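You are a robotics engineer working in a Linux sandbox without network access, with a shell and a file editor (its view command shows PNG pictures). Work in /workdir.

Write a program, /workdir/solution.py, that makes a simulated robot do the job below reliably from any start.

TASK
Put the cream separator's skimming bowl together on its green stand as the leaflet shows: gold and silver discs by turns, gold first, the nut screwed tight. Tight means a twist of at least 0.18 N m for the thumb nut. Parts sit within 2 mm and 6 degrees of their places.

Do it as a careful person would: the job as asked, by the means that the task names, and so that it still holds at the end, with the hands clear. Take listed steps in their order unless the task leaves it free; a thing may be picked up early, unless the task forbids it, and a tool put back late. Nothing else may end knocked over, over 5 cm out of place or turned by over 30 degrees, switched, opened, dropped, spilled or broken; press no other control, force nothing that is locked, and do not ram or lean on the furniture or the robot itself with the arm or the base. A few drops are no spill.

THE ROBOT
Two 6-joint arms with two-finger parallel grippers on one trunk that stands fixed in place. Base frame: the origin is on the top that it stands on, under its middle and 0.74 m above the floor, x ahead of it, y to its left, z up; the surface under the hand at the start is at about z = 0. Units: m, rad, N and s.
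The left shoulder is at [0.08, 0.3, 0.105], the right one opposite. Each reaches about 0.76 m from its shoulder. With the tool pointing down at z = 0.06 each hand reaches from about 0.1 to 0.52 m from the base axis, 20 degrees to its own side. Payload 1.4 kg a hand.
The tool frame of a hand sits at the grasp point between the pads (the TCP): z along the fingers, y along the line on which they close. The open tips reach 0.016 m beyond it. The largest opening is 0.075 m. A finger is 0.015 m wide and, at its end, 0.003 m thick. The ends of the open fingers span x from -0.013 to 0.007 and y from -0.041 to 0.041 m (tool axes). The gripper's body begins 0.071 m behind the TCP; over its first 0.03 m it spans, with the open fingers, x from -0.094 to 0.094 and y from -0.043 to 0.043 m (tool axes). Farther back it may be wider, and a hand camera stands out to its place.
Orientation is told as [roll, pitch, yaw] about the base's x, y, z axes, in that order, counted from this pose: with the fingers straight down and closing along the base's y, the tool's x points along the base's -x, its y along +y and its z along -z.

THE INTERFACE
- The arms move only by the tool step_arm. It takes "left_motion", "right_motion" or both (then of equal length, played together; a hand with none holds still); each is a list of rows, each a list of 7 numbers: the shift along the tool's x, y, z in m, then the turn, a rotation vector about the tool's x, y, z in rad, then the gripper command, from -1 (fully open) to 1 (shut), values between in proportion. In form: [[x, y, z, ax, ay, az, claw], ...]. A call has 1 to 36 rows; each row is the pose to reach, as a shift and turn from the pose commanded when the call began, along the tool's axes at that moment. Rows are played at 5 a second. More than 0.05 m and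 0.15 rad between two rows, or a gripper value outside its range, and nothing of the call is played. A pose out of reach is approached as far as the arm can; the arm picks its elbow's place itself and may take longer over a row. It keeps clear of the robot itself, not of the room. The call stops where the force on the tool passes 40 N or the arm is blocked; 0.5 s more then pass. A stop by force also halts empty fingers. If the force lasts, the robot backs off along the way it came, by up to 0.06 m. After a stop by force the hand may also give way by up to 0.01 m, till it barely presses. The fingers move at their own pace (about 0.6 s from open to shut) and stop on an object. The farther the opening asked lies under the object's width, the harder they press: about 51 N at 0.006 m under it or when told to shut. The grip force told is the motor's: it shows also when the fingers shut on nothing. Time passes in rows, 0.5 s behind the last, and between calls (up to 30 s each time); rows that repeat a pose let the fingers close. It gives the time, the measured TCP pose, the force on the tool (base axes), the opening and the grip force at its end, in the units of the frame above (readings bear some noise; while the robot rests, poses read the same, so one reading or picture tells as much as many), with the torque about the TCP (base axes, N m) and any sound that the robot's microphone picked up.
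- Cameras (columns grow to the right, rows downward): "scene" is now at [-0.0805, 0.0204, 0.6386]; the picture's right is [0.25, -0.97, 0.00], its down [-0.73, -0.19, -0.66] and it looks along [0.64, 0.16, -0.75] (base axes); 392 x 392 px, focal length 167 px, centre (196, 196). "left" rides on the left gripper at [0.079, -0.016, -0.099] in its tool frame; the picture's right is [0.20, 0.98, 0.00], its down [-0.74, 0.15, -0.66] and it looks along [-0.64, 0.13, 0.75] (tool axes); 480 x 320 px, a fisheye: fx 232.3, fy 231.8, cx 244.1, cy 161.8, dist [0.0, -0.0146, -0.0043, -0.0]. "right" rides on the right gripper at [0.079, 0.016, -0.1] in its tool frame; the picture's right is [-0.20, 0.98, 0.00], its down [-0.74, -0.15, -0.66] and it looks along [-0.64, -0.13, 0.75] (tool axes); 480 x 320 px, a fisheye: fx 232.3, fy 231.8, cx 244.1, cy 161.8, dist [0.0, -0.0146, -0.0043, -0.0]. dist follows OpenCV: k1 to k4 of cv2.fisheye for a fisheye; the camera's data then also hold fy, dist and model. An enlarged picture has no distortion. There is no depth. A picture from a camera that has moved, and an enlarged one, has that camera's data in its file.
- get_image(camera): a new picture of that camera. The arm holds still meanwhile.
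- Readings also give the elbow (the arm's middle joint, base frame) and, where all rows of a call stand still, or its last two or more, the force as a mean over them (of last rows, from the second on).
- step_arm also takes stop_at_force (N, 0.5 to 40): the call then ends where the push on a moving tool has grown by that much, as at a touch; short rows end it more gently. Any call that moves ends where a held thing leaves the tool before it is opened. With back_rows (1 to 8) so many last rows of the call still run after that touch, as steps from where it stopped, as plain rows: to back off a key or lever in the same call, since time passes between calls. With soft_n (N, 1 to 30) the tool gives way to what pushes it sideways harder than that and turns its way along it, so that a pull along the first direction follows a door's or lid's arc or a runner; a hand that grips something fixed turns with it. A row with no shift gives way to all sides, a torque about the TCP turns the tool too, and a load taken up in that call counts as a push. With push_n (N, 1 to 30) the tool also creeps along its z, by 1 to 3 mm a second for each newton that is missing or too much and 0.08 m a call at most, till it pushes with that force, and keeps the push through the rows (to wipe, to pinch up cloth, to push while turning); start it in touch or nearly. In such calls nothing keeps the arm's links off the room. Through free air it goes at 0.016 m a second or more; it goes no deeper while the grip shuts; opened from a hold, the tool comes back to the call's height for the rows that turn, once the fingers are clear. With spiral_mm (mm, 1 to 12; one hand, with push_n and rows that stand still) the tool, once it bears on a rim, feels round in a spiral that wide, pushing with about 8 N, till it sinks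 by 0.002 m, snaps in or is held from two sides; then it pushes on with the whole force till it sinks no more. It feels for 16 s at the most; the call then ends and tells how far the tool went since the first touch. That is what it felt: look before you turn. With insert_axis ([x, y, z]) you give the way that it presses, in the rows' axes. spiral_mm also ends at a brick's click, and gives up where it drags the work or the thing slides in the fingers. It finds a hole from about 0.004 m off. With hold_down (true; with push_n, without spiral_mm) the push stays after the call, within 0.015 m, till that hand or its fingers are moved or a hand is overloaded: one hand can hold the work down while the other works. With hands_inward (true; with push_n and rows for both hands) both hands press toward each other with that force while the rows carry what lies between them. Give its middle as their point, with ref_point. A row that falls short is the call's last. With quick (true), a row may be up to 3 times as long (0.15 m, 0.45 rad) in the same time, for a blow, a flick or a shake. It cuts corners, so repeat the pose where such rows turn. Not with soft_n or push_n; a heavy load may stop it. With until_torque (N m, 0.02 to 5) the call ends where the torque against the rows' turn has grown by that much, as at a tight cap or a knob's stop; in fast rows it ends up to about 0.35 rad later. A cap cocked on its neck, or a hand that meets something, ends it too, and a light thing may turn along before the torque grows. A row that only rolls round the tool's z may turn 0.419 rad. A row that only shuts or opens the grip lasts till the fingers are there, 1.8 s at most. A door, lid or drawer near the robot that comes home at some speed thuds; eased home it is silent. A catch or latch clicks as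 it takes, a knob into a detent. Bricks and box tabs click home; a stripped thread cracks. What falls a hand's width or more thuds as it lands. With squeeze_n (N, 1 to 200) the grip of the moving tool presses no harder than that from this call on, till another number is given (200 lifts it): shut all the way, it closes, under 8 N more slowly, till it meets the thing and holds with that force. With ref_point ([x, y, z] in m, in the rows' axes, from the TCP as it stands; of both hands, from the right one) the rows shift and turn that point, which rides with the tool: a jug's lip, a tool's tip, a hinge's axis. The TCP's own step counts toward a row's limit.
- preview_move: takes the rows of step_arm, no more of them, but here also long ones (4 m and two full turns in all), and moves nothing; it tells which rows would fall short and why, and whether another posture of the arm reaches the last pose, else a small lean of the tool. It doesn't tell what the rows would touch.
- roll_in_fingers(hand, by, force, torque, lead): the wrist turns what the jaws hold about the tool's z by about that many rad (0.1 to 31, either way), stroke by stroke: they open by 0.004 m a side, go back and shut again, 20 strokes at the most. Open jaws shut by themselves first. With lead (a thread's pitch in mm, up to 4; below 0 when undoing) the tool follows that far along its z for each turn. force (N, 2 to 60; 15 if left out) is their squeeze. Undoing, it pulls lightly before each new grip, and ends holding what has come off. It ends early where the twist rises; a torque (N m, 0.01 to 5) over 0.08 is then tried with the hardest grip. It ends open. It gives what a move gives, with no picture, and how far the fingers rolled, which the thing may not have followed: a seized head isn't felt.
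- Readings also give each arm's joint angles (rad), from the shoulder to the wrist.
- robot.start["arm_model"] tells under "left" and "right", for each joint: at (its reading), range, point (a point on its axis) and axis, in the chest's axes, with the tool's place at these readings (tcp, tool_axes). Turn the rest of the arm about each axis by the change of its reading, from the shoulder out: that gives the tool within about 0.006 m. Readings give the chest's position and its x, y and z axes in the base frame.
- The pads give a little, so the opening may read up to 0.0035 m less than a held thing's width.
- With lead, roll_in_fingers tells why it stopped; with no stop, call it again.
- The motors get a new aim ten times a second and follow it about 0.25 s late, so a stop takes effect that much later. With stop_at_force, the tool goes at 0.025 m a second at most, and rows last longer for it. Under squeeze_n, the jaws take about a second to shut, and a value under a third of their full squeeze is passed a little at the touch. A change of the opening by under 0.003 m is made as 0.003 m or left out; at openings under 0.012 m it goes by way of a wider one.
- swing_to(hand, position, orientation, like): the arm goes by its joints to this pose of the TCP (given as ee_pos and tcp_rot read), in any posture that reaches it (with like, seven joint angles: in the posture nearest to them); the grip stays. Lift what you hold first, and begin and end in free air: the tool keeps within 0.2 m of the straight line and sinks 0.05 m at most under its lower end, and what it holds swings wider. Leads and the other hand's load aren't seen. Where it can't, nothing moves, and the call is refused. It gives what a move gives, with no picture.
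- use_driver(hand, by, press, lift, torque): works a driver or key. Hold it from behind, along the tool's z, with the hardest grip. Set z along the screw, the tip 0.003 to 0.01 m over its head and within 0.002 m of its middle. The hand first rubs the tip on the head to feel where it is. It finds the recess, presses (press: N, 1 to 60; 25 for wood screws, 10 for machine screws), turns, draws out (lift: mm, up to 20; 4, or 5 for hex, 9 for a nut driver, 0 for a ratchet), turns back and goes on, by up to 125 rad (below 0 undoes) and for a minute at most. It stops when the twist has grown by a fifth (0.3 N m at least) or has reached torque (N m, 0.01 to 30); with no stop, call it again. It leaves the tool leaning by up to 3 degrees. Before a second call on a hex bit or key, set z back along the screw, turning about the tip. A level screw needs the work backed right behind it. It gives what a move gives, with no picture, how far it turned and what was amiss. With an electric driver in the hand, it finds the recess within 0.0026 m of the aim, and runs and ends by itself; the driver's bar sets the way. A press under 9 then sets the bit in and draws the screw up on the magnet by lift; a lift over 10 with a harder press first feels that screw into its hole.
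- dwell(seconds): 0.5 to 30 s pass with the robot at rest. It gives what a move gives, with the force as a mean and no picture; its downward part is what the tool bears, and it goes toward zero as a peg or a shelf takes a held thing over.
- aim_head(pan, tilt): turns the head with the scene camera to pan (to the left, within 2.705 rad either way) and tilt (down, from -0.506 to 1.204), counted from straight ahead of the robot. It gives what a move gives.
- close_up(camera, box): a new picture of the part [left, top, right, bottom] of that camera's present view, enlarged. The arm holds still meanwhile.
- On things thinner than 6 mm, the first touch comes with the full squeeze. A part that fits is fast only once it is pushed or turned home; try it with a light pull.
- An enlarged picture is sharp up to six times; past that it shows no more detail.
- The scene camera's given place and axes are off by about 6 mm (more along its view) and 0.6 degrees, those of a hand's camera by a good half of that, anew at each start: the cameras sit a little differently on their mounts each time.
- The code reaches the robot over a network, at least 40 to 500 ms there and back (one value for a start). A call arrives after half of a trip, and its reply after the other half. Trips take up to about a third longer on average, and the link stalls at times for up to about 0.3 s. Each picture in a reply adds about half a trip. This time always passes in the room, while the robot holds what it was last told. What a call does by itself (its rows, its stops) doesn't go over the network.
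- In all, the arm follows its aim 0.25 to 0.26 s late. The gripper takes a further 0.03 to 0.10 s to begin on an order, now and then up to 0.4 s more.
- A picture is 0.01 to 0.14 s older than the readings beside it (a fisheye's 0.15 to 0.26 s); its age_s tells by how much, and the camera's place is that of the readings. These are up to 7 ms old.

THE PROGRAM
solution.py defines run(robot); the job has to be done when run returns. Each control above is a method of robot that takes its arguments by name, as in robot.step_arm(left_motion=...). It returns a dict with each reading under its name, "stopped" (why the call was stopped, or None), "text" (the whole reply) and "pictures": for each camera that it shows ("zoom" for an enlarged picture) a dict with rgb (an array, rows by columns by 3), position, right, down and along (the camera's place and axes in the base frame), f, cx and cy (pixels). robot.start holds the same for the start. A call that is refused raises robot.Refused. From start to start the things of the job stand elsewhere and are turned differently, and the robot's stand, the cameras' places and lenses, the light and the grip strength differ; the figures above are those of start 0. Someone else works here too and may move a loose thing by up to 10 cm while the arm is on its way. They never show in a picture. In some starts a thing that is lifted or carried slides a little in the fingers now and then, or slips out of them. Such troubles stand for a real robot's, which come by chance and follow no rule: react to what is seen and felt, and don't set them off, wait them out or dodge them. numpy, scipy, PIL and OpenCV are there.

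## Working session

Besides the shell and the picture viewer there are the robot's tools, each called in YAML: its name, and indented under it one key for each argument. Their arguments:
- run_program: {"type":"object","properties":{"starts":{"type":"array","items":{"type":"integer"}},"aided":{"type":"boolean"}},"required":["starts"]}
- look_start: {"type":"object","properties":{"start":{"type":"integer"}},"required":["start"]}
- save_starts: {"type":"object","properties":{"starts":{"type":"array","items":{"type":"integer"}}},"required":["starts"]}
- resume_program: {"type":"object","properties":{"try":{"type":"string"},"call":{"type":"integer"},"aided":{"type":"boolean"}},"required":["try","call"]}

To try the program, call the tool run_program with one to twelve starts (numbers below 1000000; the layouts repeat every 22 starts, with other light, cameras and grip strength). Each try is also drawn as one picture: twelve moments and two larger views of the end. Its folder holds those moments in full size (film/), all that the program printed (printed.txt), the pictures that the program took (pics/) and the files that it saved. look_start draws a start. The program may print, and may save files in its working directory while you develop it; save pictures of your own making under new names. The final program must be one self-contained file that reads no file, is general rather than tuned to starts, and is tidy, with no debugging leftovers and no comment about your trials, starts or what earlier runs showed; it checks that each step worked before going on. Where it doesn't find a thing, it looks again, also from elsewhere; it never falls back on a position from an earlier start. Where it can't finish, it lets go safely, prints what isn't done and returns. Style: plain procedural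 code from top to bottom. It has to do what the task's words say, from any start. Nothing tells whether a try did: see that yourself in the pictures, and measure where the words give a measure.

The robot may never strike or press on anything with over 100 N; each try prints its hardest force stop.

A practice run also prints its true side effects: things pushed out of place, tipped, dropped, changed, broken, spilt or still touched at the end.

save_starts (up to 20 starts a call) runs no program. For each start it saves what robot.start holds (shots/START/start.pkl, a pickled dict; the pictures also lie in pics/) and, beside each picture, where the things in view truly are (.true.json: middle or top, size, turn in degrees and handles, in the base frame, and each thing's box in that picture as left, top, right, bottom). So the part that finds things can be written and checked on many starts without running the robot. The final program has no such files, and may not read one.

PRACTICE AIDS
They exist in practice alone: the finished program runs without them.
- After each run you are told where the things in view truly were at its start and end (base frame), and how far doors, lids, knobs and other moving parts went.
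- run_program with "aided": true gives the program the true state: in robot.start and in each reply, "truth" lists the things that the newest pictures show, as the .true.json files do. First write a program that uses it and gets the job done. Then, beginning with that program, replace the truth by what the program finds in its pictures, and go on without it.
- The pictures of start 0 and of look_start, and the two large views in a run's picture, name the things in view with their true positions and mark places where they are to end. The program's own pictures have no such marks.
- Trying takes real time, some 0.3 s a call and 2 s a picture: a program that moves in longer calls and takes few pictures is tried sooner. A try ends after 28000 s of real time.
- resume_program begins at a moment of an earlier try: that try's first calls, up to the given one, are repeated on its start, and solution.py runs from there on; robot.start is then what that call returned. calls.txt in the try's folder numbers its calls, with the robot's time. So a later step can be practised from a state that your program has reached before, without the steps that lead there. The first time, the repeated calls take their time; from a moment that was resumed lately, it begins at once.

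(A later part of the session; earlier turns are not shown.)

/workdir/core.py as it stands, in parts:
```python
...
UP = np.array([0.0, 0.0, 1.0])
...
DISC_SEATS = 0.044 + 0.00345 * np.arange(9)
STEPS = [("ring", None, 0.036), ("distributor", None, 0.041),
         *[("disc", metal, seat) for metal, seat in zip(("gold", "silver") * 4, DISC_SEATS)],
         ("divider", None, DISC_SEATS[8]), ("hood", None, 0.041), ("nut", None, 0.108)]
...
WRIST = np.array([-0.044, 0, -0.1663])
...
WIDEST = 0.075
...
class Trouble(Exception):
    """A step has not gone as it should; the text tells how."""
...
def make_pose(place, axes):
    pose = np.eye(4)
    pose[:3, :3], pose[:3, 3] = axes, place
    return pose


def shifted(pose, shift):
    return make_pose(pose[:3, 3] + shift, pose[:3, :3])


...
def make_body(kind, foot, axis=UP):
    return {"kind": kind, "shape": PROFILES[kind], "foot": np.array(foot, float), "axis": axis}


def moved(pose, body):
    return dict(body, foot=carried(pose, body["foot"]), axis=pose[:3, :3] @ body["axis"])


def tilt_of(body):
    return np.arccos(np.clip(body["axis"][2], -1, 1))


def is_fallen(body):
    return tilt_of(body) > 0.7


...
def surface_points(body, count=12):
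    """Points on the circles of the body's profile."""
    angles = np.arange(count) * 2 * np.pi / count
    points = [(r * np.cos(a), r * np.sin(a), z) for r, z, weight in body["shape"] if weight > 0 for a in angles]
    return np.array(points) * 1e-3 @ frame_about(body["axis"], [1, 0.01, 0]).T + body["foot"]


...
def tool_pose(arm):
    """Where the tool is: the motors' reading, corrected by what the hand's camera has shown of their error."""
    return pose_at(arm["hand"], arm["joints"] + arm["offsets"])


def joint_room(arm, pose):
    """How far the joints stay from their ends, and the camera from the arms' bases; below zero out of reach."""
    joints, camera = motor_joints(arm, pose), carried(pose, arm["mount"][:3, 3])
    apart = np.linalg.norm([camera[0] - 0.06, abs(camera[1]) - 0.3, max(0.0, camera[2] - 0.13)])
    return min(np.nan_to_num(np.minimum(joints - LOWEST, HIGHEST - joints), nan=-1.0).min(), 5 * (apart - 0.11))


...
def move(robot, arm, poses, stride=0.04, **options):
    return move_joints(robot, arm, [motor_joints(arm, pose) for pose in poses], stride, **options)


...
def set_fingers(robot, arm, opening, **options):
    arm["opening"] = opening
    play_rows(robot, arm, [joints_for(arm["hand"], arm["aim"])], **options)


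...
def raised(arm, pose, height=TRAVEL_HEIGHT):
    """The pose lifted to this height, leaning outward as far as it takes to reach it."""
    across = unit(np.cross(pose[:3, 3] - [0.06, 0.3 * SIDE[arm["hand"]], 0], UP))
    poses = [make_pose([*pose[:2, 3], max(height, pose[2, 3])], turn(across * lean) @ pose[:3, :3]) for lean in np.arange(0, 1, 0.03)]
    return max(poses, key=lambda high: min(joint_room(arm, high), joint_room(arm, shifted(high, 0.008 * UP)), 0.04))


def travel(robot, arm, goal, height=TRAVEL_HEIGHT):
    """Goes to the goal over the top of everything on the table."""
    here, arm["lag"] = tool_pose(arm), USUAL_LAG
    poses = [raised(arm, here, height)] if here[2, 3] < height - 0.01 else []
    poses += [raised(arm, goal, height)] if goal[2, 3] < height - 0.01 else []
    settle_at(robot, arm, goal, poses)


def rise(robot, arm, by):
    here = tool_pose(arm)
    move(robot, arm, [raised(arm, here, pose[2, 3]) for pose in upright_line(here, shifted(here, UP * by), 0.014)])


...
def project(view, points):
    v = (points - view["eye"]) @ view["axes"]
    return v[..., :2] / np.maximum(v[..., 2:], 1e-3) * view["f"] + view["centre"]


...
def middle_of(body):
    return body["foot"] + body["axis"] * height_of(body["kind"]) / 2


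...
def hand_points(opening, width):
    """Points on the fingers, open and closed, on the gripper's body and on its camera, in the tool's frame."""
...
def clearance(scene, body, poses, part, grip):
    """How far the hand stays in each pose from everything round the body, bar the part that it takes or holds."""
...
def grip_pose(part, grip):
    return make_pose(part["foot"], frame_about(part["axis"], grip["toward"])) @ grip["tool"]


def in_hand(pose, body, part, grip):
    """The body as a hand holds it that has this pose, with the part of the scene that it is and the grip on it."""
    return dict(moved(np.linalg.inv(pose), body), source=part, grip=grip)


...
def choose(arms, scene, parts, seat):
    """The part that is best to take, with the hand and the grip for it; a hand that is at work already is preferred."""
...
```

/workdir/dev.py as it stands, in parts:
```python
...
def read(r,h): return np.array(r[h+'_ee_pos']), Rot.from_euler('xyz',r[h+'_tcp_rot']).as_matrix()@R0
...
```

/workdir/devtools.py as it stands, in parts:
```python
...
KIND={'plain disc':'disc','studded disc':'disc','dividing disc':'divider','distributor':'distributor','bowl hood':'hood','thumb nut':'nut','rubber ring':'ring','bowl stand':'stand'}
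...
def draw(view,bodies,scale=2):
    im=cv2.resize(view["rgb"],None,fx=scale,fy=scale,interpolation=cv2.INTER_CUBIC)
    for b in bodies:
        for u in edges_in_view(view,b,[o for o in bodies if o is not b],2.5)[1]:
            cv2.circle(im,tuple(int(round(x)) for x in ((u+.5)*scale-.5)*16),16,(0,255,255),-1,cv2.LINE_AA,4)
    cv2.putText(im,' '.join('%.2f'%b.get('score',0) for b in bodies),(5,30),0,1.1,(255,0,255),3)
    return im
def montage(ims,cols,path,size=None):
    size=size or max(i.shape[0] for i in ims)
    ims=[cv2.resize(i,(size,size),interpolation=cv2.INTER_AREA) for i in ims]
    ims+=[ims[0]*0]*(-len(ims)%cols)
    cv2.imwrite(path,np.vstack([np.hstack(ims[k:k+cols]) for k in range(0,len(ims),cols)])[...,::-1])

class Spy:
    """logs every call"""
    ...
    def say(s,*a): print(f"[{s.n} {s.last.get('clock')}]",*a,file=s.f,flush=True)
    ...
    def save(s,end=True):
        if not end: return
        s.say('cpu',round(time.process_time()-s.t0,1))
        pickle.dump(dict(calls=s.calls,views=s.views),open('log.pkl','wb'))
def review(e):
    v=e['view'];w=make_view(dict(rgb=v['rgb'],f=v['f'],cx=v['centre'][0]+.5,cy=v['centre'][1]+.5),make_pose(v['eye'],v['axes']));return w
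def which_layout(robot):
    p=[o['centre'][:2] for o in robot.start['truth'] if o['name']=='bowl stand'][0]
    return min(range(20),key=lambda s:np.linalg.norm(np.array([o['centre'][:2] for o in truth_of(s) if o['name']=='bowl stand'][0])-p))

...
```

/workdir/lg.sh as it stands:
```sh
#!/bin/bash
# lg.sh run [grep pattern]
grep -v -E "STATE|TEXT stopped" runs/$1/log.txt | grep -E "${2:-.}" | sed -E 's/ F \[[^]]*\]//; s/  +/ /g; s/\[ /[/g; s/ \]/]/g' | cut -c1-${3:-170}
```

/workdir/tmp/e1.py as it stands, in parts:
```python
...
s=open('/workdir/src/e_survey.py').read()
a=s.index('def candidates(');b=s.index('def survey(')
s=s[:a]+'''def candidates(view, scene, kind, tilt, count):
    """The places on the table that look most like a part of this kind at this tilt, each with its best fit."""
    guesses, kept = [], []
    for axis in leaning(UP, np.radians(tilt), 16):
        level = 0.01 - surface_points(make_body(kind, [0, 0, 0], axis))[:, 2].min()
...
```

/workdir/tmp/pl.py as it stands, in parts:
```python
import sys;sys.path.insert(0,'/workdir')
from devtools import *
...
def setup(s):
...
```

```bash
cd /workdir && cat > tmp/sol_fall.py <<'E'
import sys; sys.path.insert(0,'/workdir')
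from devtools import *
import traceback
class End(Exception): pass
def tip_pose(arm,scene,place,tilt):
    """a low pose in which the held part is tilted so far"""
    held=arm['held'];rng=np.random.default_rng(1);best=[]
    hp=np.vstack([hand_points(WIDEST,held['grip']['width']),WRIST,WRIST+[.04,0,0],WRIST-[.04,0,0]]);pp=surface_points(held)
    for R in Rotation.random(30000,random_state=1).as_matrix():
        t=np.degrees(np.arccos((R@held['axis'])[2]))
        if abs(t-tilt)>8: continue
        z=max(.045-(hp[-41:]@R.T)[:,2].min(),.015-(hp@R.T)[:,2].min(),.012-(pp@R.T)[:,2].min())
        m=R@middle_of(held);pose=make_pose([place[0]-m[0],place[1]-m[1],z],R)
        if min(joint_room(arm,pose),joint_room(arm,shifted(pose,UP*.06)))>.1:
            c=clearance(scene,make_body('disc',[*place,0]),[pose],held['source'],held['grip'])[0]
            best.append((z+m[2]+10*max(0,.015-c),pose))
    return min(best,key=lambda b:b[0]) if best else (9,None)
def run(robot):
    spy=Spy(robot);lay=which_layout(robot);S=list(STEPS)
    plan={6:([0,1,2,3],{1:80,2:140,3:'drop'}),10:([0,1,10,11,12],{0:'drop',2:140,3:80,4:'drop'}),
          11:([1,2,3,4],{0:'drop',1:'drop',2:140,3:'drop'}),13:([1,10,11,12],{1:85,2:'drop',3:80})}[lay]
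    order,tricks=plan
    STEPS[:]=[S[i] if i!=10 else ('divider',None,DISC_SEATS[0]) for i in order]+[S[i] for i in range(13) if i not in order]
    if 0 not in order:
        STEPS.insert(0,STEPS.pop([s[0] for s in STEPS].index('ring')));tricks={k+1:v for k,v in tricks.items()};order=[0]+order
    fit,step=core.fit_part,core.do_step
    def fit_part(robot,arm,scene,part,seat):
        trick=tricks.pop(len(scene['placed']),None)
        if trick is None: return fit(robot,arm,scene,part,seat)
        rise(robot,arm,.04)
        if trick=='drop':
            here=tool_pose(arm);goal=raised(arm,make_pose((here[:3,3]+scene['stand']['foot'])/2,here[:3,:3]))
            travel(robot,arm,goal)
        else:
            cost,goal=min((tip_pose(arm,scene,p,trick) for p in((.26,.04),(.3,.04),(.22,.04),(.26,.0))),key=lambda b:b[0])
            spy.say('tip cost',cost)
            travel(robot,arm,shifted(goal,UP*.05),.2);move(robot,arm,[goal],.01)
        spy.say('SABOTAGE',trick,np.round(middle_of(moved(tool_pose(arm),arm['held']))*1e3))
        set_fingers(robot,arm,WIDEST);arm['held']=None
        rise(robot,arm,.05)
        raise Trouble('let fall on purpose')
    def do_step(robot,arms,scene,*a):
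        if len(scene['placed'])==len(order): raise Trouble('end of the experiment')
        step(robot,arms,scene,*a)
    sv=core.survey
    def survey(robot,arms,scene):
        sv(robot,arms,scene)
        spy.say('TRUTH',[(o['name'],o['centre'],o['tilt']) for o in spy.truth if o['name'] in KIND and o['tilt']>25])
        spy.say('FALLEN',[(p['kind'],np.round(middle_of(p),3).tolist(),round(np.degrees(tilt_of(p))),round(p['score'],2)) for p in scene['parts'] if is_fallen(p)])
    core.fit_part,core.do_step,core.survey=fit_part,do_step,survey
    try: core.run(spy)
    except Exception: spy.say(traceback.format_exc())
    spy.save()
E
cat > tmp/t3.py <<'E'
import sys;sys.path.insert(0,'/workdir');sys.path.insert(0,'/workdir/tmp')
from devtools import *
from pl import setup
from sol_fall import tip_pose
core.trace=lambda *a,**k:0
for s,kind,tilt in((6,'distributor',80),(6,'disc',140),(10,'divider',140),(10,'hood',80),(13,'divider',85),(13,'nut',80)):
    arms,S=setup(s);seat=.05
    arm,part,grip=choose(arms,S,[p for p in S['parts'] if p['kind']==kind][:1],seat)
    arm['held']=in_hand(grip_pose(part,grip),part,part,grip);t=time.time()
    print(s,kind,arm['hand'],[round(tip_pose(arm,S,p,tilt)[0],3) for p in((.26,.04),(.3,.04),(.22,.04),(.26,.0))],time.time()-t)
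E
python tmp/t3.py
```

```text
6 distributor right [np.float64(0.042), np.float64(0.042), np.float64(0.041), np.float64(0.042)] 12.757441282272339
6 disc left [9, 9, 9, 9] 1.2540106773376465
10 divider right [9, 9, 9, 9] 1.2802319526672363
10 hood right [np.float64(0.049), np.float64(0.05), np.float64(0.049), np.float64(0.049)] 13.113877058029175
13 divider right [np.float64(0.041), np.float64(0.041), np.float64(0.041), np.float64(0.041)] 8.635854721069336
13 nut right [np.float64(0.037), np.float64(0.037), np.float64(0.031), np.float64(0.037)] 11.343959093093872
```

```bash
cd /workdir && sed -i "s/for s,kind,tilt in.*/for s,kind,tilt in((6,'disc',105),(6,'disc',115),(6,'disc',125),(10,'divider',115),(10,'divider',125)):/; s/for p in((.26,.04).*\],time/for p in((.26,.04),(.3,.04),(.3,-.02),(.34,0.1),(.24,-.02))],time/" tmp/t3.py && python tmp/t3.py
```

```text
6 disc left [np.float64(0.09), np.float64(0.09), np.float64(0.09), np.float64(0.09), np.float64(0.092)] 3.3041772842407227
6 disc left [9, 9, 9, np.float64(0.117), 9] 2.1844310760498047
6 disc left [9, 9, 9, 9, 9] 1.8941013813018799
10 divider right [np.float64(0.122), np.float64(0.103), np.float64(0.103), np.float64(0.103), np.float64(0.103)] 2.390131950378418
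10 divider right [9, 9, 9, 9, 9] 1.9017407894134521
```

```bash
cd /workdir && python - <<'E'
p='tmp/sol_fall.py';s=open(p).read()
s=s.replace("{1:80,2:140,3:'drop'}","{1:[80],2:[108,108],3:['drop']}").replace("{0:'drop',2:140,3:80,4:'drop'}","{0:['drop'],2:[108],3:[80]}")
s=s.replace("[0,1,10,11,12]","[0,1,10,11]").replace("11:([1,2,3,4],{0:'drop',1:'drop',2:140,3:'drop'}),13:([1,10,11,12],{1:85,2:'drop',3:80})","11:([0,1,2,3],{1:['drop'],2:[108,108],3:['drop','drop']}),13:([0,1,10,11,12],{2:[85],3:['drop'],4:['drop']})")
s=s.replace("""        trick=tricks.pop(len(scene['placed']),None)
        if trick is None: return""","""        todo=tricks.get(len(scene['placed']))
        trick=todo.pop(0) if todo and not is_fallen(part) else None
        if trick is None: return""")
open(p,'w').write(s)
E
python -c "
import sys;sys.path.insert(0,'tmp');import sol_fall" && cp tmp/sol_fall.py solution.py
```

```text
(no output)
```

run_program:
  starts: [28,32,33,35]
  aided: true

```text
start 28: the program ran to its end; ended at 594 s after 156 calls; force stops 0; side effects: none; picture: runs/023_start28/film.png
truly, at the start (base frame, m): bowl stand middle [0.415, 0.027, 0.061], turned -73.0 degrees; rubber ring middle [0.269, -0.223, 0.02], turned -86.0 degrees; distributor middle [0.358, -0.224, 0.037], turned 2.0 degrees; studded disc middle [0.287, 0.303, 0.026], turned -90.0 degrees; plain disc middle [0.377, 0.213, 0.026], turned -50.0 degrees; studded disc middle [0.467, 0.213, 0.026], turned -10.0 degrees; plain disc middle [0.287, 0.213, 0.026], turned 30.0 degrees; studded disc middle [0.228, -0.088, 0.013], turned 91.0 degrees; plain disc middle [0.467, 0.303, 0.026], turned 110.0 degrees; studded disc middle [0.377, 0.303, 0.026], turned 150.0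 degrees; plain disc middle [0.313, -0.131, 0.016], turned -4.0 degrees; dividing disc middle [0.394, -0.113, 0.023], turned -9.0 degrees; bowl hood middle [0.487, -0.275, 0.042], turned 33.0 degrees; thumb nut middle [0.315, -0.297, 0.015], turned -75.0 degrees; disc board middle [0.377, 0.258, 0.019], turned -90.0 degrees; hood board middle [0.359, -0.212, 0.019], turned -86.0 degrees
truly, at the end (base frame, m): bowl stand middle [0.415, 0.027, 0.061], turned -73.0 degrees; rubber ring middle [0.415, 0.028, 0.039], turned -61.0 degrees; distributor middle [0.263, 0.03, 0.016], turned -28.0 degrees; studded disc middle [0.287, 0.303, 0.026], turned -90.0 degrees; plain disc middle [0.377, 0.213, 0.026], turned -50.0 degrees; studded disc middle [0.467, 0.213, 0.026], turned -10.0 degrees; plain disc middle [0.287, 0.213, 0.026], turned 30.0 degrees; studded disc middle [0.227, -0.089, 0.013], turned 90.0 degrees; plain disc middle [0.467, 0.303, 0.026], turned 110.0 degrees; studded disc middle [0.377, 0.303, 0.026], turned 150.0 degrees; plain disc middle [0.312, -0.132, 0.016], turned -4.0 degrees; dividing disc middle [0.393, -0.113, 0.023], turned -9.0 degrees; bowl hood middle [0.487, -0.275, 0.042], turned 33.0 degrees; thumb nut middle [0.315, -0.298, 0.015], turned -75.0 degrees; green t-shirt middle [0.442, 0.518, 0.038], its own corners (two of the hem, then the upper outer ends) [[0.372, 0.519, 0.006], [0.429, 0.518, 0.005], [0.469, 0.424, 0.005], [0.382, 0.6, 0.009]], the middle of its top edge [0.534, 0.512, 0.006], 21% lying open; wash pan middle [0.435, 0.515, 0.038], turned -90.0 degrees
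Trying again: let fall on purpose
Trying again: the distributor is not where it was
Trying again: the distributor is not where it was
Trying again: the distributor is not where it was
Trying again: the distributor is not where it was
Trying again: the distributor is not where it was
Trying again: the distributor is not where it was
Stopped: the distributor does not go on. Not done: distributor, disc, disc, disc, disc, disc, disc, disc, disc, divider, hood, nut

start 32: the program ran to its end; ended at 485 s after 131 calls; force stops 0; side effects: none; picture: runs/023_start32/film.png
truly, at the start (base frame, m): bowl stand middle [0.413, 0.052, 0.061], turned 70.0 degrees; rubber ring middle [0.257, -0.207, 0.02], turned -87.0 degrees; distributor middle [0.352, -0.202, 0.037], turned -87.0 degrees; studded disc middle [0.268, 0.298, 0.026], turned -87.0 degrees; plain disc middle [0.363, 0.212, 0.026], turned -47.0 degrees; studded disc middle [0.453, 0.217, 0.026], turned -7.0 degrees; plain disc middle [0.273, 0.208, 0.026], turned 33.0 degrees; studded disc middle [0.196, -0.086, 0.012], turned 112.0 degrees; plain disc middle [0.448, 0.307, 0.026], turned 113.0 degrees; studded disc middle [0.358, 0.302, 0.026], turned 153.0 degrees; plain disc middle [0.299, -0.102, 0.016], turned -23.0 degrees; dividing disc middle [0.417, -0.168, 0.023], turned 92.0 degrees; bowl hood middle [0.406, -0.303, 0.042], turned -119.0 degrees; thumb nut middle [0.321, -0.285, 0.015], turned -87.0 degrees; disc board middle [0.361, 0.257, 0.019], turned -87.0 degrees; hood board middle [0.346, -0.198, 0.019], turned -87.0 degrees
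truly, at the end (base frame, m): bowl stand middle [0.413, 0.052, 0.061], turned 70.0 degrees; rubber ring middle [0.34, -0.086, 0.022], turned -83.0 degrees; distributor middle [0.352, -0.202, 0.037], turned -87.0 degrees; studded disc middle [0.268, 0.298, 0.026], turned -87.0 degrees; plain disc middle [0.363, 0.212, 0.026], turned -47.0 degrees; studded disc middle [0.453, 0.217, 0.026], turned -7.0 degrees; plain disc middle [0.273, 0.208, 0.026], turned 33.0 degrees; studded disc middle [0.196, -0.086, 0.012], turned 112.0 degrees; plain disc middle [0.448, 0.307, 0.026], turned 113.0 degrees; studded disc middle [0.358, 0.302, 0.026], turned 153.0 degrees; plain disc middle [0.299, -0.102, 0.016], turned -23.0 degrees; dividing disc middle [0.417, -0.168, 0.023], turned 92.0 degrees; bowl hood middle [0.406, -0.303, 0.042], turned -119.0 degrees; thumb nut middle [0.321, -0.285, 0.015], turned -87.0 degrees; green t-shirt middle [0.442, 0.518, 0.038], its own corners (two of the hem, then the upper outer ends) [[0.372, 0.519, 0.006], [0.429, 0.518, 0.005], [0.469, 0.424, 0.005], [0.382, 0.6, 0.009]], the middle of its top edge [0.534, 0.512, 0.006], 21% lying open; wash pan middle [0.435, 0.515, 0.038], turned -90.0 degrees
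Trying again: let fall on purpose
Trying again: the ring does not lie as it did
Trying again: the ring does not lie as it did
Trying again: the ring does not lie as it did
Trying again: the ring does not lie as it did
Trying again: the ring is not where it was
Trying again: the ring is not where it was
Stopped: the ring does not go on. Not done: ring, distributor, divider, hood, disc, disc, disc, disc, disc, disc, disc, disc, nut

start 33: the program ran to its end; ended at 510 s after 144 calls; force stops 0; side effects: none; picture: runs/023_start33/film.png
truly, at the start (base frame, m): bowl stand middle [0.407, 0.027, 0.061], turned 81.0 degrees; rubber ring middle [0.287, -0.214, 0.02], turned -90.0 degrees; distributor middle [0.382, -0.214, 0.037], turned -90.0 degrees; studded disc middle [0.268, 0.309, 0.026], turned -91.0 degrees; plain disc middle [0.357, 0.217, 0.026], turned -51.0 degrees; studded disc middle [0.447, 0.216, 0.026], turned -11.0 degrees; plain disc middle [0.267, 0.219, 0.026], turned 29.0 degrees; studded disc middle [0.287, -0.124, 0.026], turned 70.0 degrees; plain disc middle [0.448, 0.306, 0.026], turned 109.0 degrees; studded disc middle [0.358, 0.307, 0.026], turned 149.0 degrees; plain disc middle [0.377, -0.124, 0.026], turned -170.0 degrees; dividing disc middle [0.467, -0.124, 0.033], turned -90.0 degrees; bowl hood middle [0.487, -0.309, 0.042], turned 133.0 degrees; thumb nut middle [0.319, -0.298, 0.015], turned 80.0 degrees; disc board middle [0.358, 0.262, 0.019], turned -91.0 degrees; hood board middle [0.377, -0.21, 0.019], turned -90.0 degrees
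truly, at the end (base frame, m): bowl stand middle [0.409, 0.026, 0.061], turned 80.0 degrees; rubber ring middle [0.408, 0.025, 0.039], turned -67.0 degrees; distributor middle [0.404, -0.039, 0.023], turned 43.0 degrees; studded disc middle [0.268, 0.309, 0.026], turned -91.0 degrees; plain disc middle [0.357, 0.217, 0.026], turned -51.0 degrees; studded disc middle [0.447, 0.216, 0.026], turned -11.0 degrees; plain disc middle [0.267, 0.219, 0.026], turned 29.0 degrees; studded disc middle [0.286, -0.125, 0.026], turned 70.0 degrees; plain disc middle [0.448, 0.306, 0.026], turned 109.0 degrees; studded disc middle [0.358, 0.307, 0.026], turned 149.0 degrees; plain disc middle [0.376, -0.125, 0.026], turned -171.0 degrees; dividing disc middle [0.466, -0.124, 0.033], turned -90.0 degrees; bowl hood middle [0.487, -0.309, 0.042], turned 134.0 degrees; thumb nut middle [0.319, -0.299, 0.015], turned 80.0 degrees; green t-shirt middle [0.442, 0.518, 0.038], its own corners (two of the hem, then the upper outer ends) [[0.372, 0.519, 0.006], [0.429, 0.518, 0.005], [0.469, 0.424, 0.005], [0.382, 0.6, 0.009]], the middle of its top edge [0.534, 0.512, 0.006], 21% lying open; wash pan middle [0.435, 0.515, 0.038], turned -90.0 degrees
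Trying again: let fall on purpose
Trying again: the distributor is not where it was
Trying again: the distributor does not lie as it did
Trying again: the distributor is not where it was
Trying again: the distributor is not where it was
Trying again: the distributor is not where it was
Trying again: the distributor is not where it was
Stopped: the distributor does not go on. Not done: distributor, disc, disc, disc, disc, disc, disc, disc, disc, divider, hood, nut

start 35: the program ran to its end; ended at 340 s after 149 calls; force stops 0; side effects: skim hood is still touched; picture: runs/023_start35/film.png
truly, at the start (base frame, m): bowl stand middle [0.413, 0.029, 0.061], turned 113.0 degrees; rubber ring middle [0.287, -0.214, 0.02], turned -90.0 degrees; distributor middle [0.382, -0.214, 0.037], turned -90.0 degrees; studded disc middle [0.276, 0.302, 0.026], turned -93.0 degrees; plain disc middle [0.362, 0.208, 0.026], turned -53.0 degrees; studded disc middle [0.452, 0.204, 0.026], turned -13.0 degrees; plain disc middle [0.272, 0.212, 0.026], turned 27.0 degrees; studded disc middle [0.266, -0.066, 0.012], turned -70.0 degrees; plain disc middle [0.5, 0.304, 0.016], turned 173.0 degrees; studded disc middle [0.366, 0.298, 0.026], turned 147.0 degrees; plain disc middle [0.377, -0.124, 0.026], turned -170.0 degrees; dividing disc middle [0.467, -0.124, 0.033], turned -90.0 degrees; bowl hood middle [0.521, -0.236, 0.04], turned -28.0 degrees; thumb nut middle [0.376, -0.286, 0.015], turned -160.0 degrees; disc board middle [0.364, 0.253, 0.019], turned -93.0 degrees; hood board middle [0.377, -0.21, 0.019], turned -90.0 degrees
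truly, at the end (base frame, m): bowl stand middle [0.413, 0.029, 0.061], turned 113.0 degrees; studded disc middle [0.276, 0.302, 0.026], turned -93.0 degrees; plain disc middle [0.362, 0.208, 0.026], turned -53.0 degrees; studded disc middle [0.452, 0.204, 0.026], turned -13.0 degrees; plain disc middle [0.272, 0.212, 0.026], turned 27.0 degrees; studded disc middle [0.266, -0.066, 0.012], turned -71.0 degrees; plain disc middle [0.5, 0.304, 0.016], turned 173.0 degrees; studded disc middle [0.366, 0.298, 0.026], turned 147.0 degrees; plain disc middle [0.376, -0.124, 0.026], turned -170.0 degrees; dividing disc middle [0.413, 0.029, 0.059], turned 57.0 degrees; bowl hood middle [0.262, 0.016, 0.238], turned 91.0 degrees; thumb nut middle [0.376, -0.286, 0.015], turned -160.0 degrees; hood board middle [0.376, -0.21, 0.019], turned -90.0 degrees; disc board middle [0.364, 0.253, 0.019], turned -93.0 degrees; bowl leaflet middle [0.618, 0.04, 0.133], turned -90.0 degrees
Trying again: let fall on purpose
Trying again: let fall on purpose
Trying again: a pose was out of reach
Stopped: a pose was out of reach. Not done: hood, nut, disc, disc, disc, disc, disc, disc, disc, disc
The left hand could not be taken aside: a pose was out of reach
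```

```bash
cd /workdir && cp final.py solution.py && cp tmp/final_v1.py solution.py; for s in 28 32 33 35; do echo == $s; ./lg.sh 023_start$s "SABOT|TRUTH|FALLEN|TROUBLE|PART|REACH|sight |Trace|tip" 230 | tail -n 32; done
```

```text
== 28
[45 107.9] SABOTAGE 80 [261. 38. 36.]
[47 110.7] TROUBLE L w75.0 g0 lag [-2. 0.2 1.7] text let fall on purpose
[57 120.7] TRUTH [('distributor', [0.263, 0.03, 0.016], 104)]
[57 120.7] FALLEN [('distributor', [0.431, -0.005, 0.027], 103, np.float64(0.58))]
[57 120.7] PART L w75.0 g0 lag [1.5 -0.3 0.4] kind distributor None foot [410.4 14.6 33.6] tilt 103.2 grip [-39.2 143.2 3.5 0.] merit 2.2
[59 148.6] v16 sight L distributor 0.45 d [-0.8 8.3 3.3] ax [46.4 -32.8]
[59 148.6] TROUBLE L w63.1 g0 lag [1.3 -1.5 -0.3] text the distributor is not where it was
[71 164.6] TRUTH [('distributor', [0.263, 0.03, 0.016], 104)]
[71 164.6] FALLEN []
[80 261.6] PART L w75.0 g0 lag [1. 1.6 -0.3] kind distributor None foot [482.3 239.4 8.] tilt 0.0 grip [-8.2 40. 18. 0.] merit 1.8
[82 266.2] v23 sight L distributor 0.33 d [-26.1 -25.1 10.7] ax [8.4 1.5]
[82 266.2] TROUBLE L w43.1 g0 lag [1.7 -0.7 0.2] text the distributor is not where it was
[92 275.4] TRUTH [('distributor', [0.263, 0.03, 0.016], 104)]
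[92 275.4] FALLEN []
[95 317.2] PART L w55.1 g0 lag [1.9 1.4 0.1] kind distributor None foot [385.5 -134.9 31.8] tilt 102.2 grip [-23.2 141.8 3.3 0.] merit -5.0
[97 324.3] v26 sight L distributor 0.46 d [-8.6 14.9 -22.6] ax [57.3 -0.4]
[97 324.3] TROUBLE L w62.1 g0 lag [0.4 -1.6 3.] text the distributor is not where it was
[107 336.1] TRUTH [('distributor', [0.263, 0.03, 0.016], 104)]
[107 336.1] FALLEN []
[110 379.5] PART R w75.0 g0 lag [-0.3 -1.3 0.2] kind distributor None foot [517.8 -129.3 24.2] tilt 102.4 grip [60.4 132.1 1.5 0.] merit -14.4
[112 384.7] v29 sight R distributor 0.54 d [24.6 12.2 30.1] ax [19.5 50.7]
[112 384.7] TROUBLE R w61.9 g0 lag [-0.2 0.3 0.6] text the distributor is not where it was
[122 396.1] TRUTH [('distributor', [0.263, 0.03, 0.016], 104)]
[122 396.1] FALLEN []
[134 515.1] PART R w73.9 g0 lag [0.8 -1.6 0.2] kind distributor None foot [321.8 30.1 34.5] tilt 90.6 grip [31.6 130.6 1.3 0.] merit 1.9
[136 520.5] v36 sight R distributor 0.45 d [31.7 13.9 -0.7] ax [44. 33.6]
[136 520.5] TROUBLE R w61.9 g0 lag [2.5 0.9 0.8] text the distributor is not where it was
[148 535.8] TRUTH [('distributor', [0.263, 0.03, 0.016], 104)]
[148 535.8] FALLEN []
[151 575.7] PART R w73.9 g0 lag [0. -1.5 0.9] kind distributor None foot [399.9 175.8 32.5] tilt 88.3 grip [44.5 128.3 0.9 0.] merit -2.0
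[153 582.8] v40 sight R distributor 0.46 d [-30.9 15.7 -5.9] ax [36.8 43.8]
[153 582.8] TROUBLE R w61.9 g0 lag [2.4 1.4 5.4] text the distributor is not where it was
== 32
[25 63.1] SABOTAGE drop [343. -96. 149.]
[27 66.1] TROUBLE R w74.9 g0 lag [-0.8 -1.4 -1.6] text let fall on purpose
[35 71.8] TRUTH [('rubber ring', [0.34, -0.086, 0.022], 41)]
[35 71.8] FALLEN []
[38 105.4] PART R w74.9 g0 lag [0.6 -1.2 -0.] kind ring None foot [502. -114.1 17.9] tilt 34.1 grip [42.8 45. 0.5 -29.6] merit -1.0
[40 110.5] v10 sight R ring 0.68 d [-3. 3. 28.9] ax [43.1 -0.1]
[40 110.5] TROUBLE R w20.8 g0 lag [1. -0.6 1.3] text the ring does not lie as it did
[50 121.4] TRUTH [('rubber ring', [0.34, -0.086, 0.022], 41)]
[50 121.4] FALLEN []
[53 159.1] PART R w32.8 g0 lag [0. -1.1 0.3] kind ring None foot [499.8 -110. 18.4] tilt 35.0 grip [13.4 45. 0.5 29.6] merit -1.5
[55 164.1] v13 sight R ring 0.73 d [2.9 -32.7 24.4] ax [42.8 -0.1]
[55 164.1] TROUBLE R w20.8 g0 lag [1.3 0. 1.1] text the ring does not lie as it did
[65 175.6] TRUTH [('rubber ring', [0.34, -0.086, 0.022], 41)]
[65 175.6] FALLEN []
[68 217.8] PART R w32.8 g0 lag [0. -1.1 0.1] kind ring None foot [499.7 -126.8 18.3] tilt 34.9 grip [11.5 45. 0.5 29.6] merit -1.5
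[70 222.7] v16 sight R ring 0.74 d [-1.9 -16.8 25.8] ax [43.1 1.]
[70 222.7] TROUBLE R w20.8 g0 lag [1.3 -0.9 0.3] text the ring does not lie as it did
[80 234.5] TRUTH [('rubber ring', [0.34, -0.086, 0.022], 41)]
[80 234.5] FALLEN []
[83 277.3] PART R w33.0 g0 lag [-0.6 -1.6 -0.1] kind ring None foot [500.8 -111.7 18.2] tilt 34.7 grip [43.1 45. 0.5 -29.6] merit -1.9
[85 282.4] v19 sight R ring 0.64 d [3.3 -22.5 20.] ax [43. 1.1]
[85 282.4] TROUBLE R w21.6 g0 lag [1. -0.8 1.3] text the ring does not lie as it did
[95 293.4] TRUTH [('rubber ring', [0.34, -0.086, 0.022], 41)]
[95 293.4] FALLEN []
[98 329.4] PART R w33.5 g0 lag [0.3 -1.2 -0.1] kind ring None foot [344.4 -87.5 11.3] tilt 20.6 grip [116.8 45. 0.5 29.6] merit 3.1
[100 336.7] v22 sight R ring 0.37 d [-44.3 12.6 -2.6] ax [-15.5 19.5]
[100 336.7] TROUBLE R w18.7 g0 lag [2.3 -1.7 -1.3] text the ring is not where it was
[110 349.5] TRUTH [('rubber ring', [0.34, -0.086, 0.022], 41)]
[110 349.5] FALLEN []
[122 460.2] PART L w74.9 g0 lag [0.6 -0.3 -0.1] kind ring None foot [436.5 106.4 5.7] tilt 10.3 grip [-27.2 45. 0.5 -29.6] merit 3.3
[124 464.9] v29 sight L ring 0.33 d [-25. -37.9 37.6] ax [4.4 -0.3]
[124 464.9] TROUBLE L w20.3 g0 lag [1.4 -0.9 0.6] text the ring is not where it was
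== 33
[58 128.8] TRUTH [('distributor', [0.404, -0.039, 0.023], 92)]
[58 128.8] FALLEN [('distributor', [0.437, 0.058, 0.027], 103, np.float64(0.58))]
[58 128.8] PART R w74.9 g0 lag [0.8 -1. -0.5] kind distributor None foot [418.6 36.9 33.7] tilt 103.4 grip [53.2 143.4 3.5 0.] merit 2.2
[60 162.2] v18 sight R distributor 0.53 d [-26.1 -16.9 15.3] ax [35.1 37.1]
[60 162.2] TROUBLE R w62.0 g0 lag [2.4 -1.1 -1.9] text the distributor is not where it was
[70 180.1] TRUTH [('distributor', [0.404, -0.039, 0.023], 92)]
[70 180.1] FALLEN []
[73 231.2] PART R w74.9 g0 lag [0.8 -2.5 -0.] kind distributor None foot [538.1 -94.1 25.3] tilt 106.4 grip [-16.7 146.3 4.1 0.] merit -2.7
[75 237.0] v22 sight R distributor 0.84 d [34.1 -17.3 -1.2] ax [50.8 4.3]
[77 242.1] v23 sight R distributor 0.99 d [11.3 5.2 3.3] ax [46.9 2.1]
[77 242.1] TROUBLE R w62.0 g0 lag [0.2 0.9 -4.2] text the distributor does not lie as it did
[87 255.8] TRUTH [('distributor', [0.404, -0.039, 0.023], 92)]
[87 255.8] FALLEN [('distributor', [0.425, -0.019, 0.027], 107, np.float64(0.56))]
[87 255.8] PART L w74.9 g0 lag [0.5 0.8 0.5] kind distributor None foot [415.8 7.5 35.8] tilt 107.0 grip [-69.4 147. 4.2 0.] merit 2.2
[89 284.8] v25 sight L distributor 0.50 d [-4.6 -13. -24.8] ax [12.3 -51.3]
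[89 284.8] TROUBLE L w62.0 g0 lag [2.7 -1.7 -0.6] text the distributor is not where it was
[101 305.8] TRUTH [('distributor', [0.404, -0.039, 0.023], 92)]
[101 305.8] FALLEN [('distributor', [0.437, 0.058, 0.027], 103, np.float64(0.55))]
[101 305.8] PART L w74.1 g0 lag [2.1 -0.5 -0.9] kind distributor None foot [418.7 37. 33.7] tilt 103.2 grip [63.7 132.8 1.7 0.] merit 1.7
[103 335.5] v28 sight L distributor 0.59 d [-12.1 -13. 3.9] ax [28.1 46.4]
[105 340.7] v29 sight L distributor 0.51 d [14. -0. -11.6] ax [33.8 34.2]
[105 340.7] TROUBLE L w62.0 g0 lag [0.2 -1.2 -1.1] text the distributor is not where it was
[117 361.8] TRUTH [('distributor', [0.404, -0.039, 0.023], 92)]
[117 361.8] FALLEN []
[120 414.5] PART L w74.1 g0 lag [1.8 2.1 0.2] kind distributor None foot [483.9 211.5 7.1] tilt 16.8 grip [28.2 40. 18. 0.] merit -1.8
[122 419.7] v33 sight L distributor 0.35 d [13. -26.1 53.5] ax [21.1 16.1]
[122 419.7] TROUBLE L w41.7 g0 lag [1. -2.8 1.1] text the distributor is not where it was
[132 432.0] TRUTH [('distributor', [0.404, -0.039, 0.023], 92)]
[132 432.0] FALLEN []
[135 482.9] PART R w74.1 g0 lag [0.6 -1.3 -0.8] kind distributor None foot [441. -55.4 4.5] tilt 10.5 grip [32.7 30. 18. 0.] merit 2.0
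[137 489.0] v36 sight R distributor 0.24 d [0.5 -33. -3.] ax [23.1 1.9]
[137 489.0] TROUBLE R w42.1 g0 lag [1.6 0.8 2.6] text the distributor is not where it was
== 35
[82 171.6] FALLEN [('divider', [0.322, -0.014, 0.015], 179, np.float64(0.79))]
[82 171.6] PART L w30.9 g0 lag [0.6 -0.1 0.4] kind divider None foot [322.4 -13.9 30.3] tilt 178.9 grip [-50.1 -159. 10.8 0.] merit 2.9
[84 197.8] v25 sight L divider 0.77 d [9.2 -11.4 -0.4] ax [-0.3 0.1]
[86 202.5] v26 sight L divider 0.73 d [0.6 0.2 -1.] ax [-0.3 0.2]
[92 219.7] v27 sight R divider 0.76 d [8.4 13. -3.4] ax [11. -55.3]
[94 224.0] v28 sight R divider 0.74 d [0.7 -0.8 -0.1] ax [11. -55.3]
[96 227.2] v29 sight R divider 0.72 d [0.8 -1.1 0.1] ax [10.9 -55.3]
[113 259.6] PART R w37.2 g0 lag [-1.1 -0.7 2.7] kind hood None foot [491. -223.1 8.3] tilt 15.2 grip [10.1 35. 14. 0.] merit 1.9
[115 264.1] v34 sight R hood 0.80 d [37.5 5.7 -1.5] ax [14.3 0.7]
[117 268.3] v35 sight R hood 0.83 d [0.7 1.3 0.2] ax [14.3 0.8]
[121 275.7] SABOTAGE drop [470. -91. 157.]
[123 278.3] TROUBLE R w74.6 g0 lag [1.8 0.1 2.5] text let fall on purpose
[131 284.1] TRUTH [('bowl hood', [0.457, -0.053, 0.031], 93)]
[131 284.1] FALLEN [('hood', [0.439, -0.044, 0.032], 94, np.float64(0.66))]
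[131 284.1] PART L w66.6 g0 lag [0.2 -0.8 -0.1] kind hood None foot [468.4 -60.6 33.7] tilt 93.8 grip [-21.4 -64. 9.3 0.] merit -4.3
[133 308.0] v37 sight L hood 0.81 d [12.4 -10.8 -1.4] ax [-50.2 27.3]
[135 312.3] v38 sight L hood 0.82 d [0. -1. 0.5] ax [-50.3 27.3]
[140 326.4] REACH ['right hand out of reach, approached as far as the arm can: row 24 (row 24: the arm would meet the other arm; short by 0.008 m and 0.035 rad)']
[142 328.0] REACH ['right hand out of reach, approached as far as the arm can: row 1 (row 1: the arm would meet the other arm; short by 0.019 m and 0.035 rad)']
[142 328.0] TROUBLE L w62.4 g32 lag [2. -6.7 5.7] text a pose was out of reach
[143 329.0] REACH ['left hand out of reach, approached as far as the arm can: row 2 (row 2: the arm would meet the other arm; short by 0.011 m and 0.017 rad)']
[143 329.0] TROUBLE text in free_hand: a pose was out of reach
[144 329.8] REACH ['left hand out of reach, approached as far as the arm can: row 1 (row 1: the arm would meet the other arm; short by 0.01 m and 0.017 rad)']
[144 329.8] TROUBLE text in free_hand: a pose was out of reach
[145 330.6] REACH ['left hand out of reach, approached as far as the arm can: row 1 (row 1: the arm would meet the other arm; short by 0.009 m and 0.017 rad)']
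[145 330.6] TROUBLE text in free_hand: a pose was out of reach
[146 331.4] REACH ['left hand out of reach, approached as far as the arm can: row 1 (row 1: the arm would meet the other arm; short by 0.01 m and 0.017 rad)']
[146 331.4] TROUBLE text in free_hand: a pose was out of reach
[147 332.2] REACH ['left hand out of reach, approached as far as the arm can: row 1 (row 1: the arm would meet the other arm; short by 0.01 m and 0.017 rad)']
[147 332.2] TROUBLE text in free_hand: a pose was out of reach
[148 333.1] REACH ['left hand out of reach, approached as far as the arm can: row 1 (row 1: the arm would meet the other arm; short by 0.01 m and 0.017 rad)']
[148 333.1] TROUBLE text in free_hand: a pose was out of reach
```

```bash
cd /workdir && cat > tmp/t4.py <<'E'
import sys;sys.path.insert(0,'/workdir')
from devtools import *
ims=[]
for s,n,c in((28,57,[.263,.03,.016]),(33,58,[.404,-.039,.023]),(32,35,[.34,-.086,.022]),(35,131,[.457,-.053,.03])):
    L=pickle.load(open(f'runs/023_start{s}/log.pkl','rb'))
    e=[e for e in L['views'] if e['tag']=='parts' and e['n']==n][0];v=review(e)
    u=project(v,np.array([c[0],c[1],c[2]])).astype(int);print(v['rgb'].shape,u)
    ims.append(v['rgb'][u[1]-200:u[1]+160,u[0]-180:u[0]+180].copy())
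montage(ims,2,'tmp/a.png',560)
E
python tmp/t4.py
```

```text
(758, 1142, 3) [537 422]
(764, 1150, 3) [606 307]
(766, 1154, 3) [667 355]
(764, 1150, 3) [622 246]
```

View /workdir/tmp/a.png

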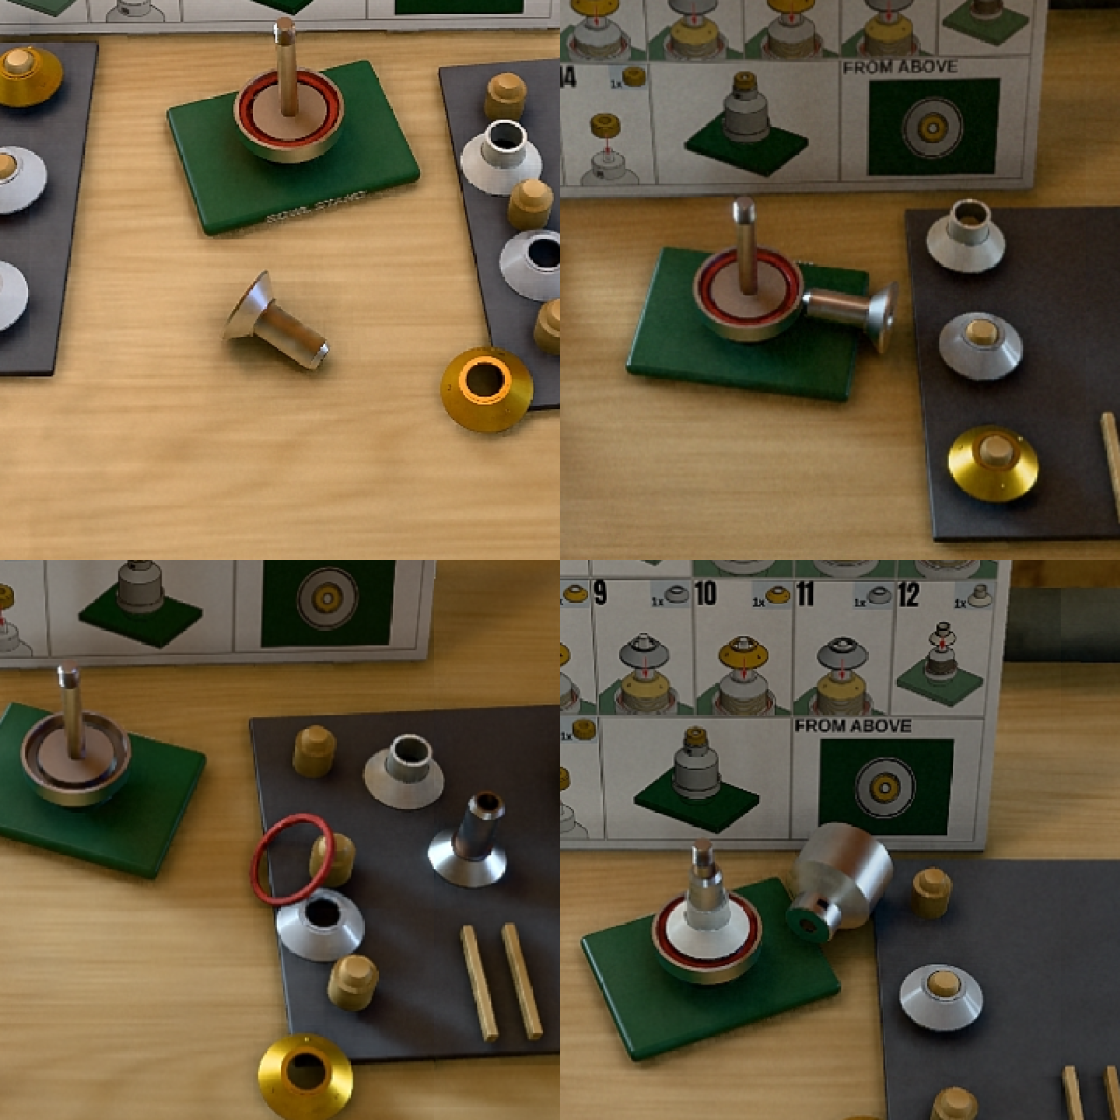

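```bash
cd /workdir && cat > tmp/t5.py <<'E'
import sys;sys.path.insert(0,'/workdir')
from devtools import *
ims=[]
for s,idx in((33,(22,23,28)),(32,(10,13,22))):
    L=pickle.load(open(f'runs/023_start{s}/log.pkl','rb'))
    for i in idx:
        e=L['views'][i];ims.append(draw(review(e),e['bodies']))
montage(ims,3,'tmp/a.png',400)
ims=[]
for s,n in((28,57),(33,58),(32,35),(35,131)):
    L=pickle.load(open(f'runs/023_start{s}/log.pkl','rb'))
    P=[e for e in L['views'] if e['tag']=='parts'];a=review(P[0]);b=review([e for e in P if e['n']==n][0])
    print(np.abs(a['axes']-b['axes']).max(),np.abs(a['eye']-b['eye']).max(),np.median(a['tone']/b['tone']))
    d=np.linalg.norm(cv2.GaussianBlur(a['tone']-b['tone'],(0,0),1.5),axis=2);print(np.percentile(d,[50,90,97]))
    ims.append(cv2.resize(np.clip(d*1500,0,255).astype(np.uint8),(690,460)))
cv2.imwrite('tmp/b.png',np.vstack([np.hstack(ims[:2]),np.hstack(ims[2:])]))
E
python tmp/t5.py
```

```text
0.0 0.0 1.0001814
[0.00361721 0.01406821 0.05200844]
0.0 0.0 0.99991477
[0.0064041  0.02044515 0.05238957]
0.0 0.0 1.0000554
[0.003092   0.00953347 0.0233878 ]
0.0 0.0 0.99972093
[0.00461403 0.01900328 0.09476059]
```

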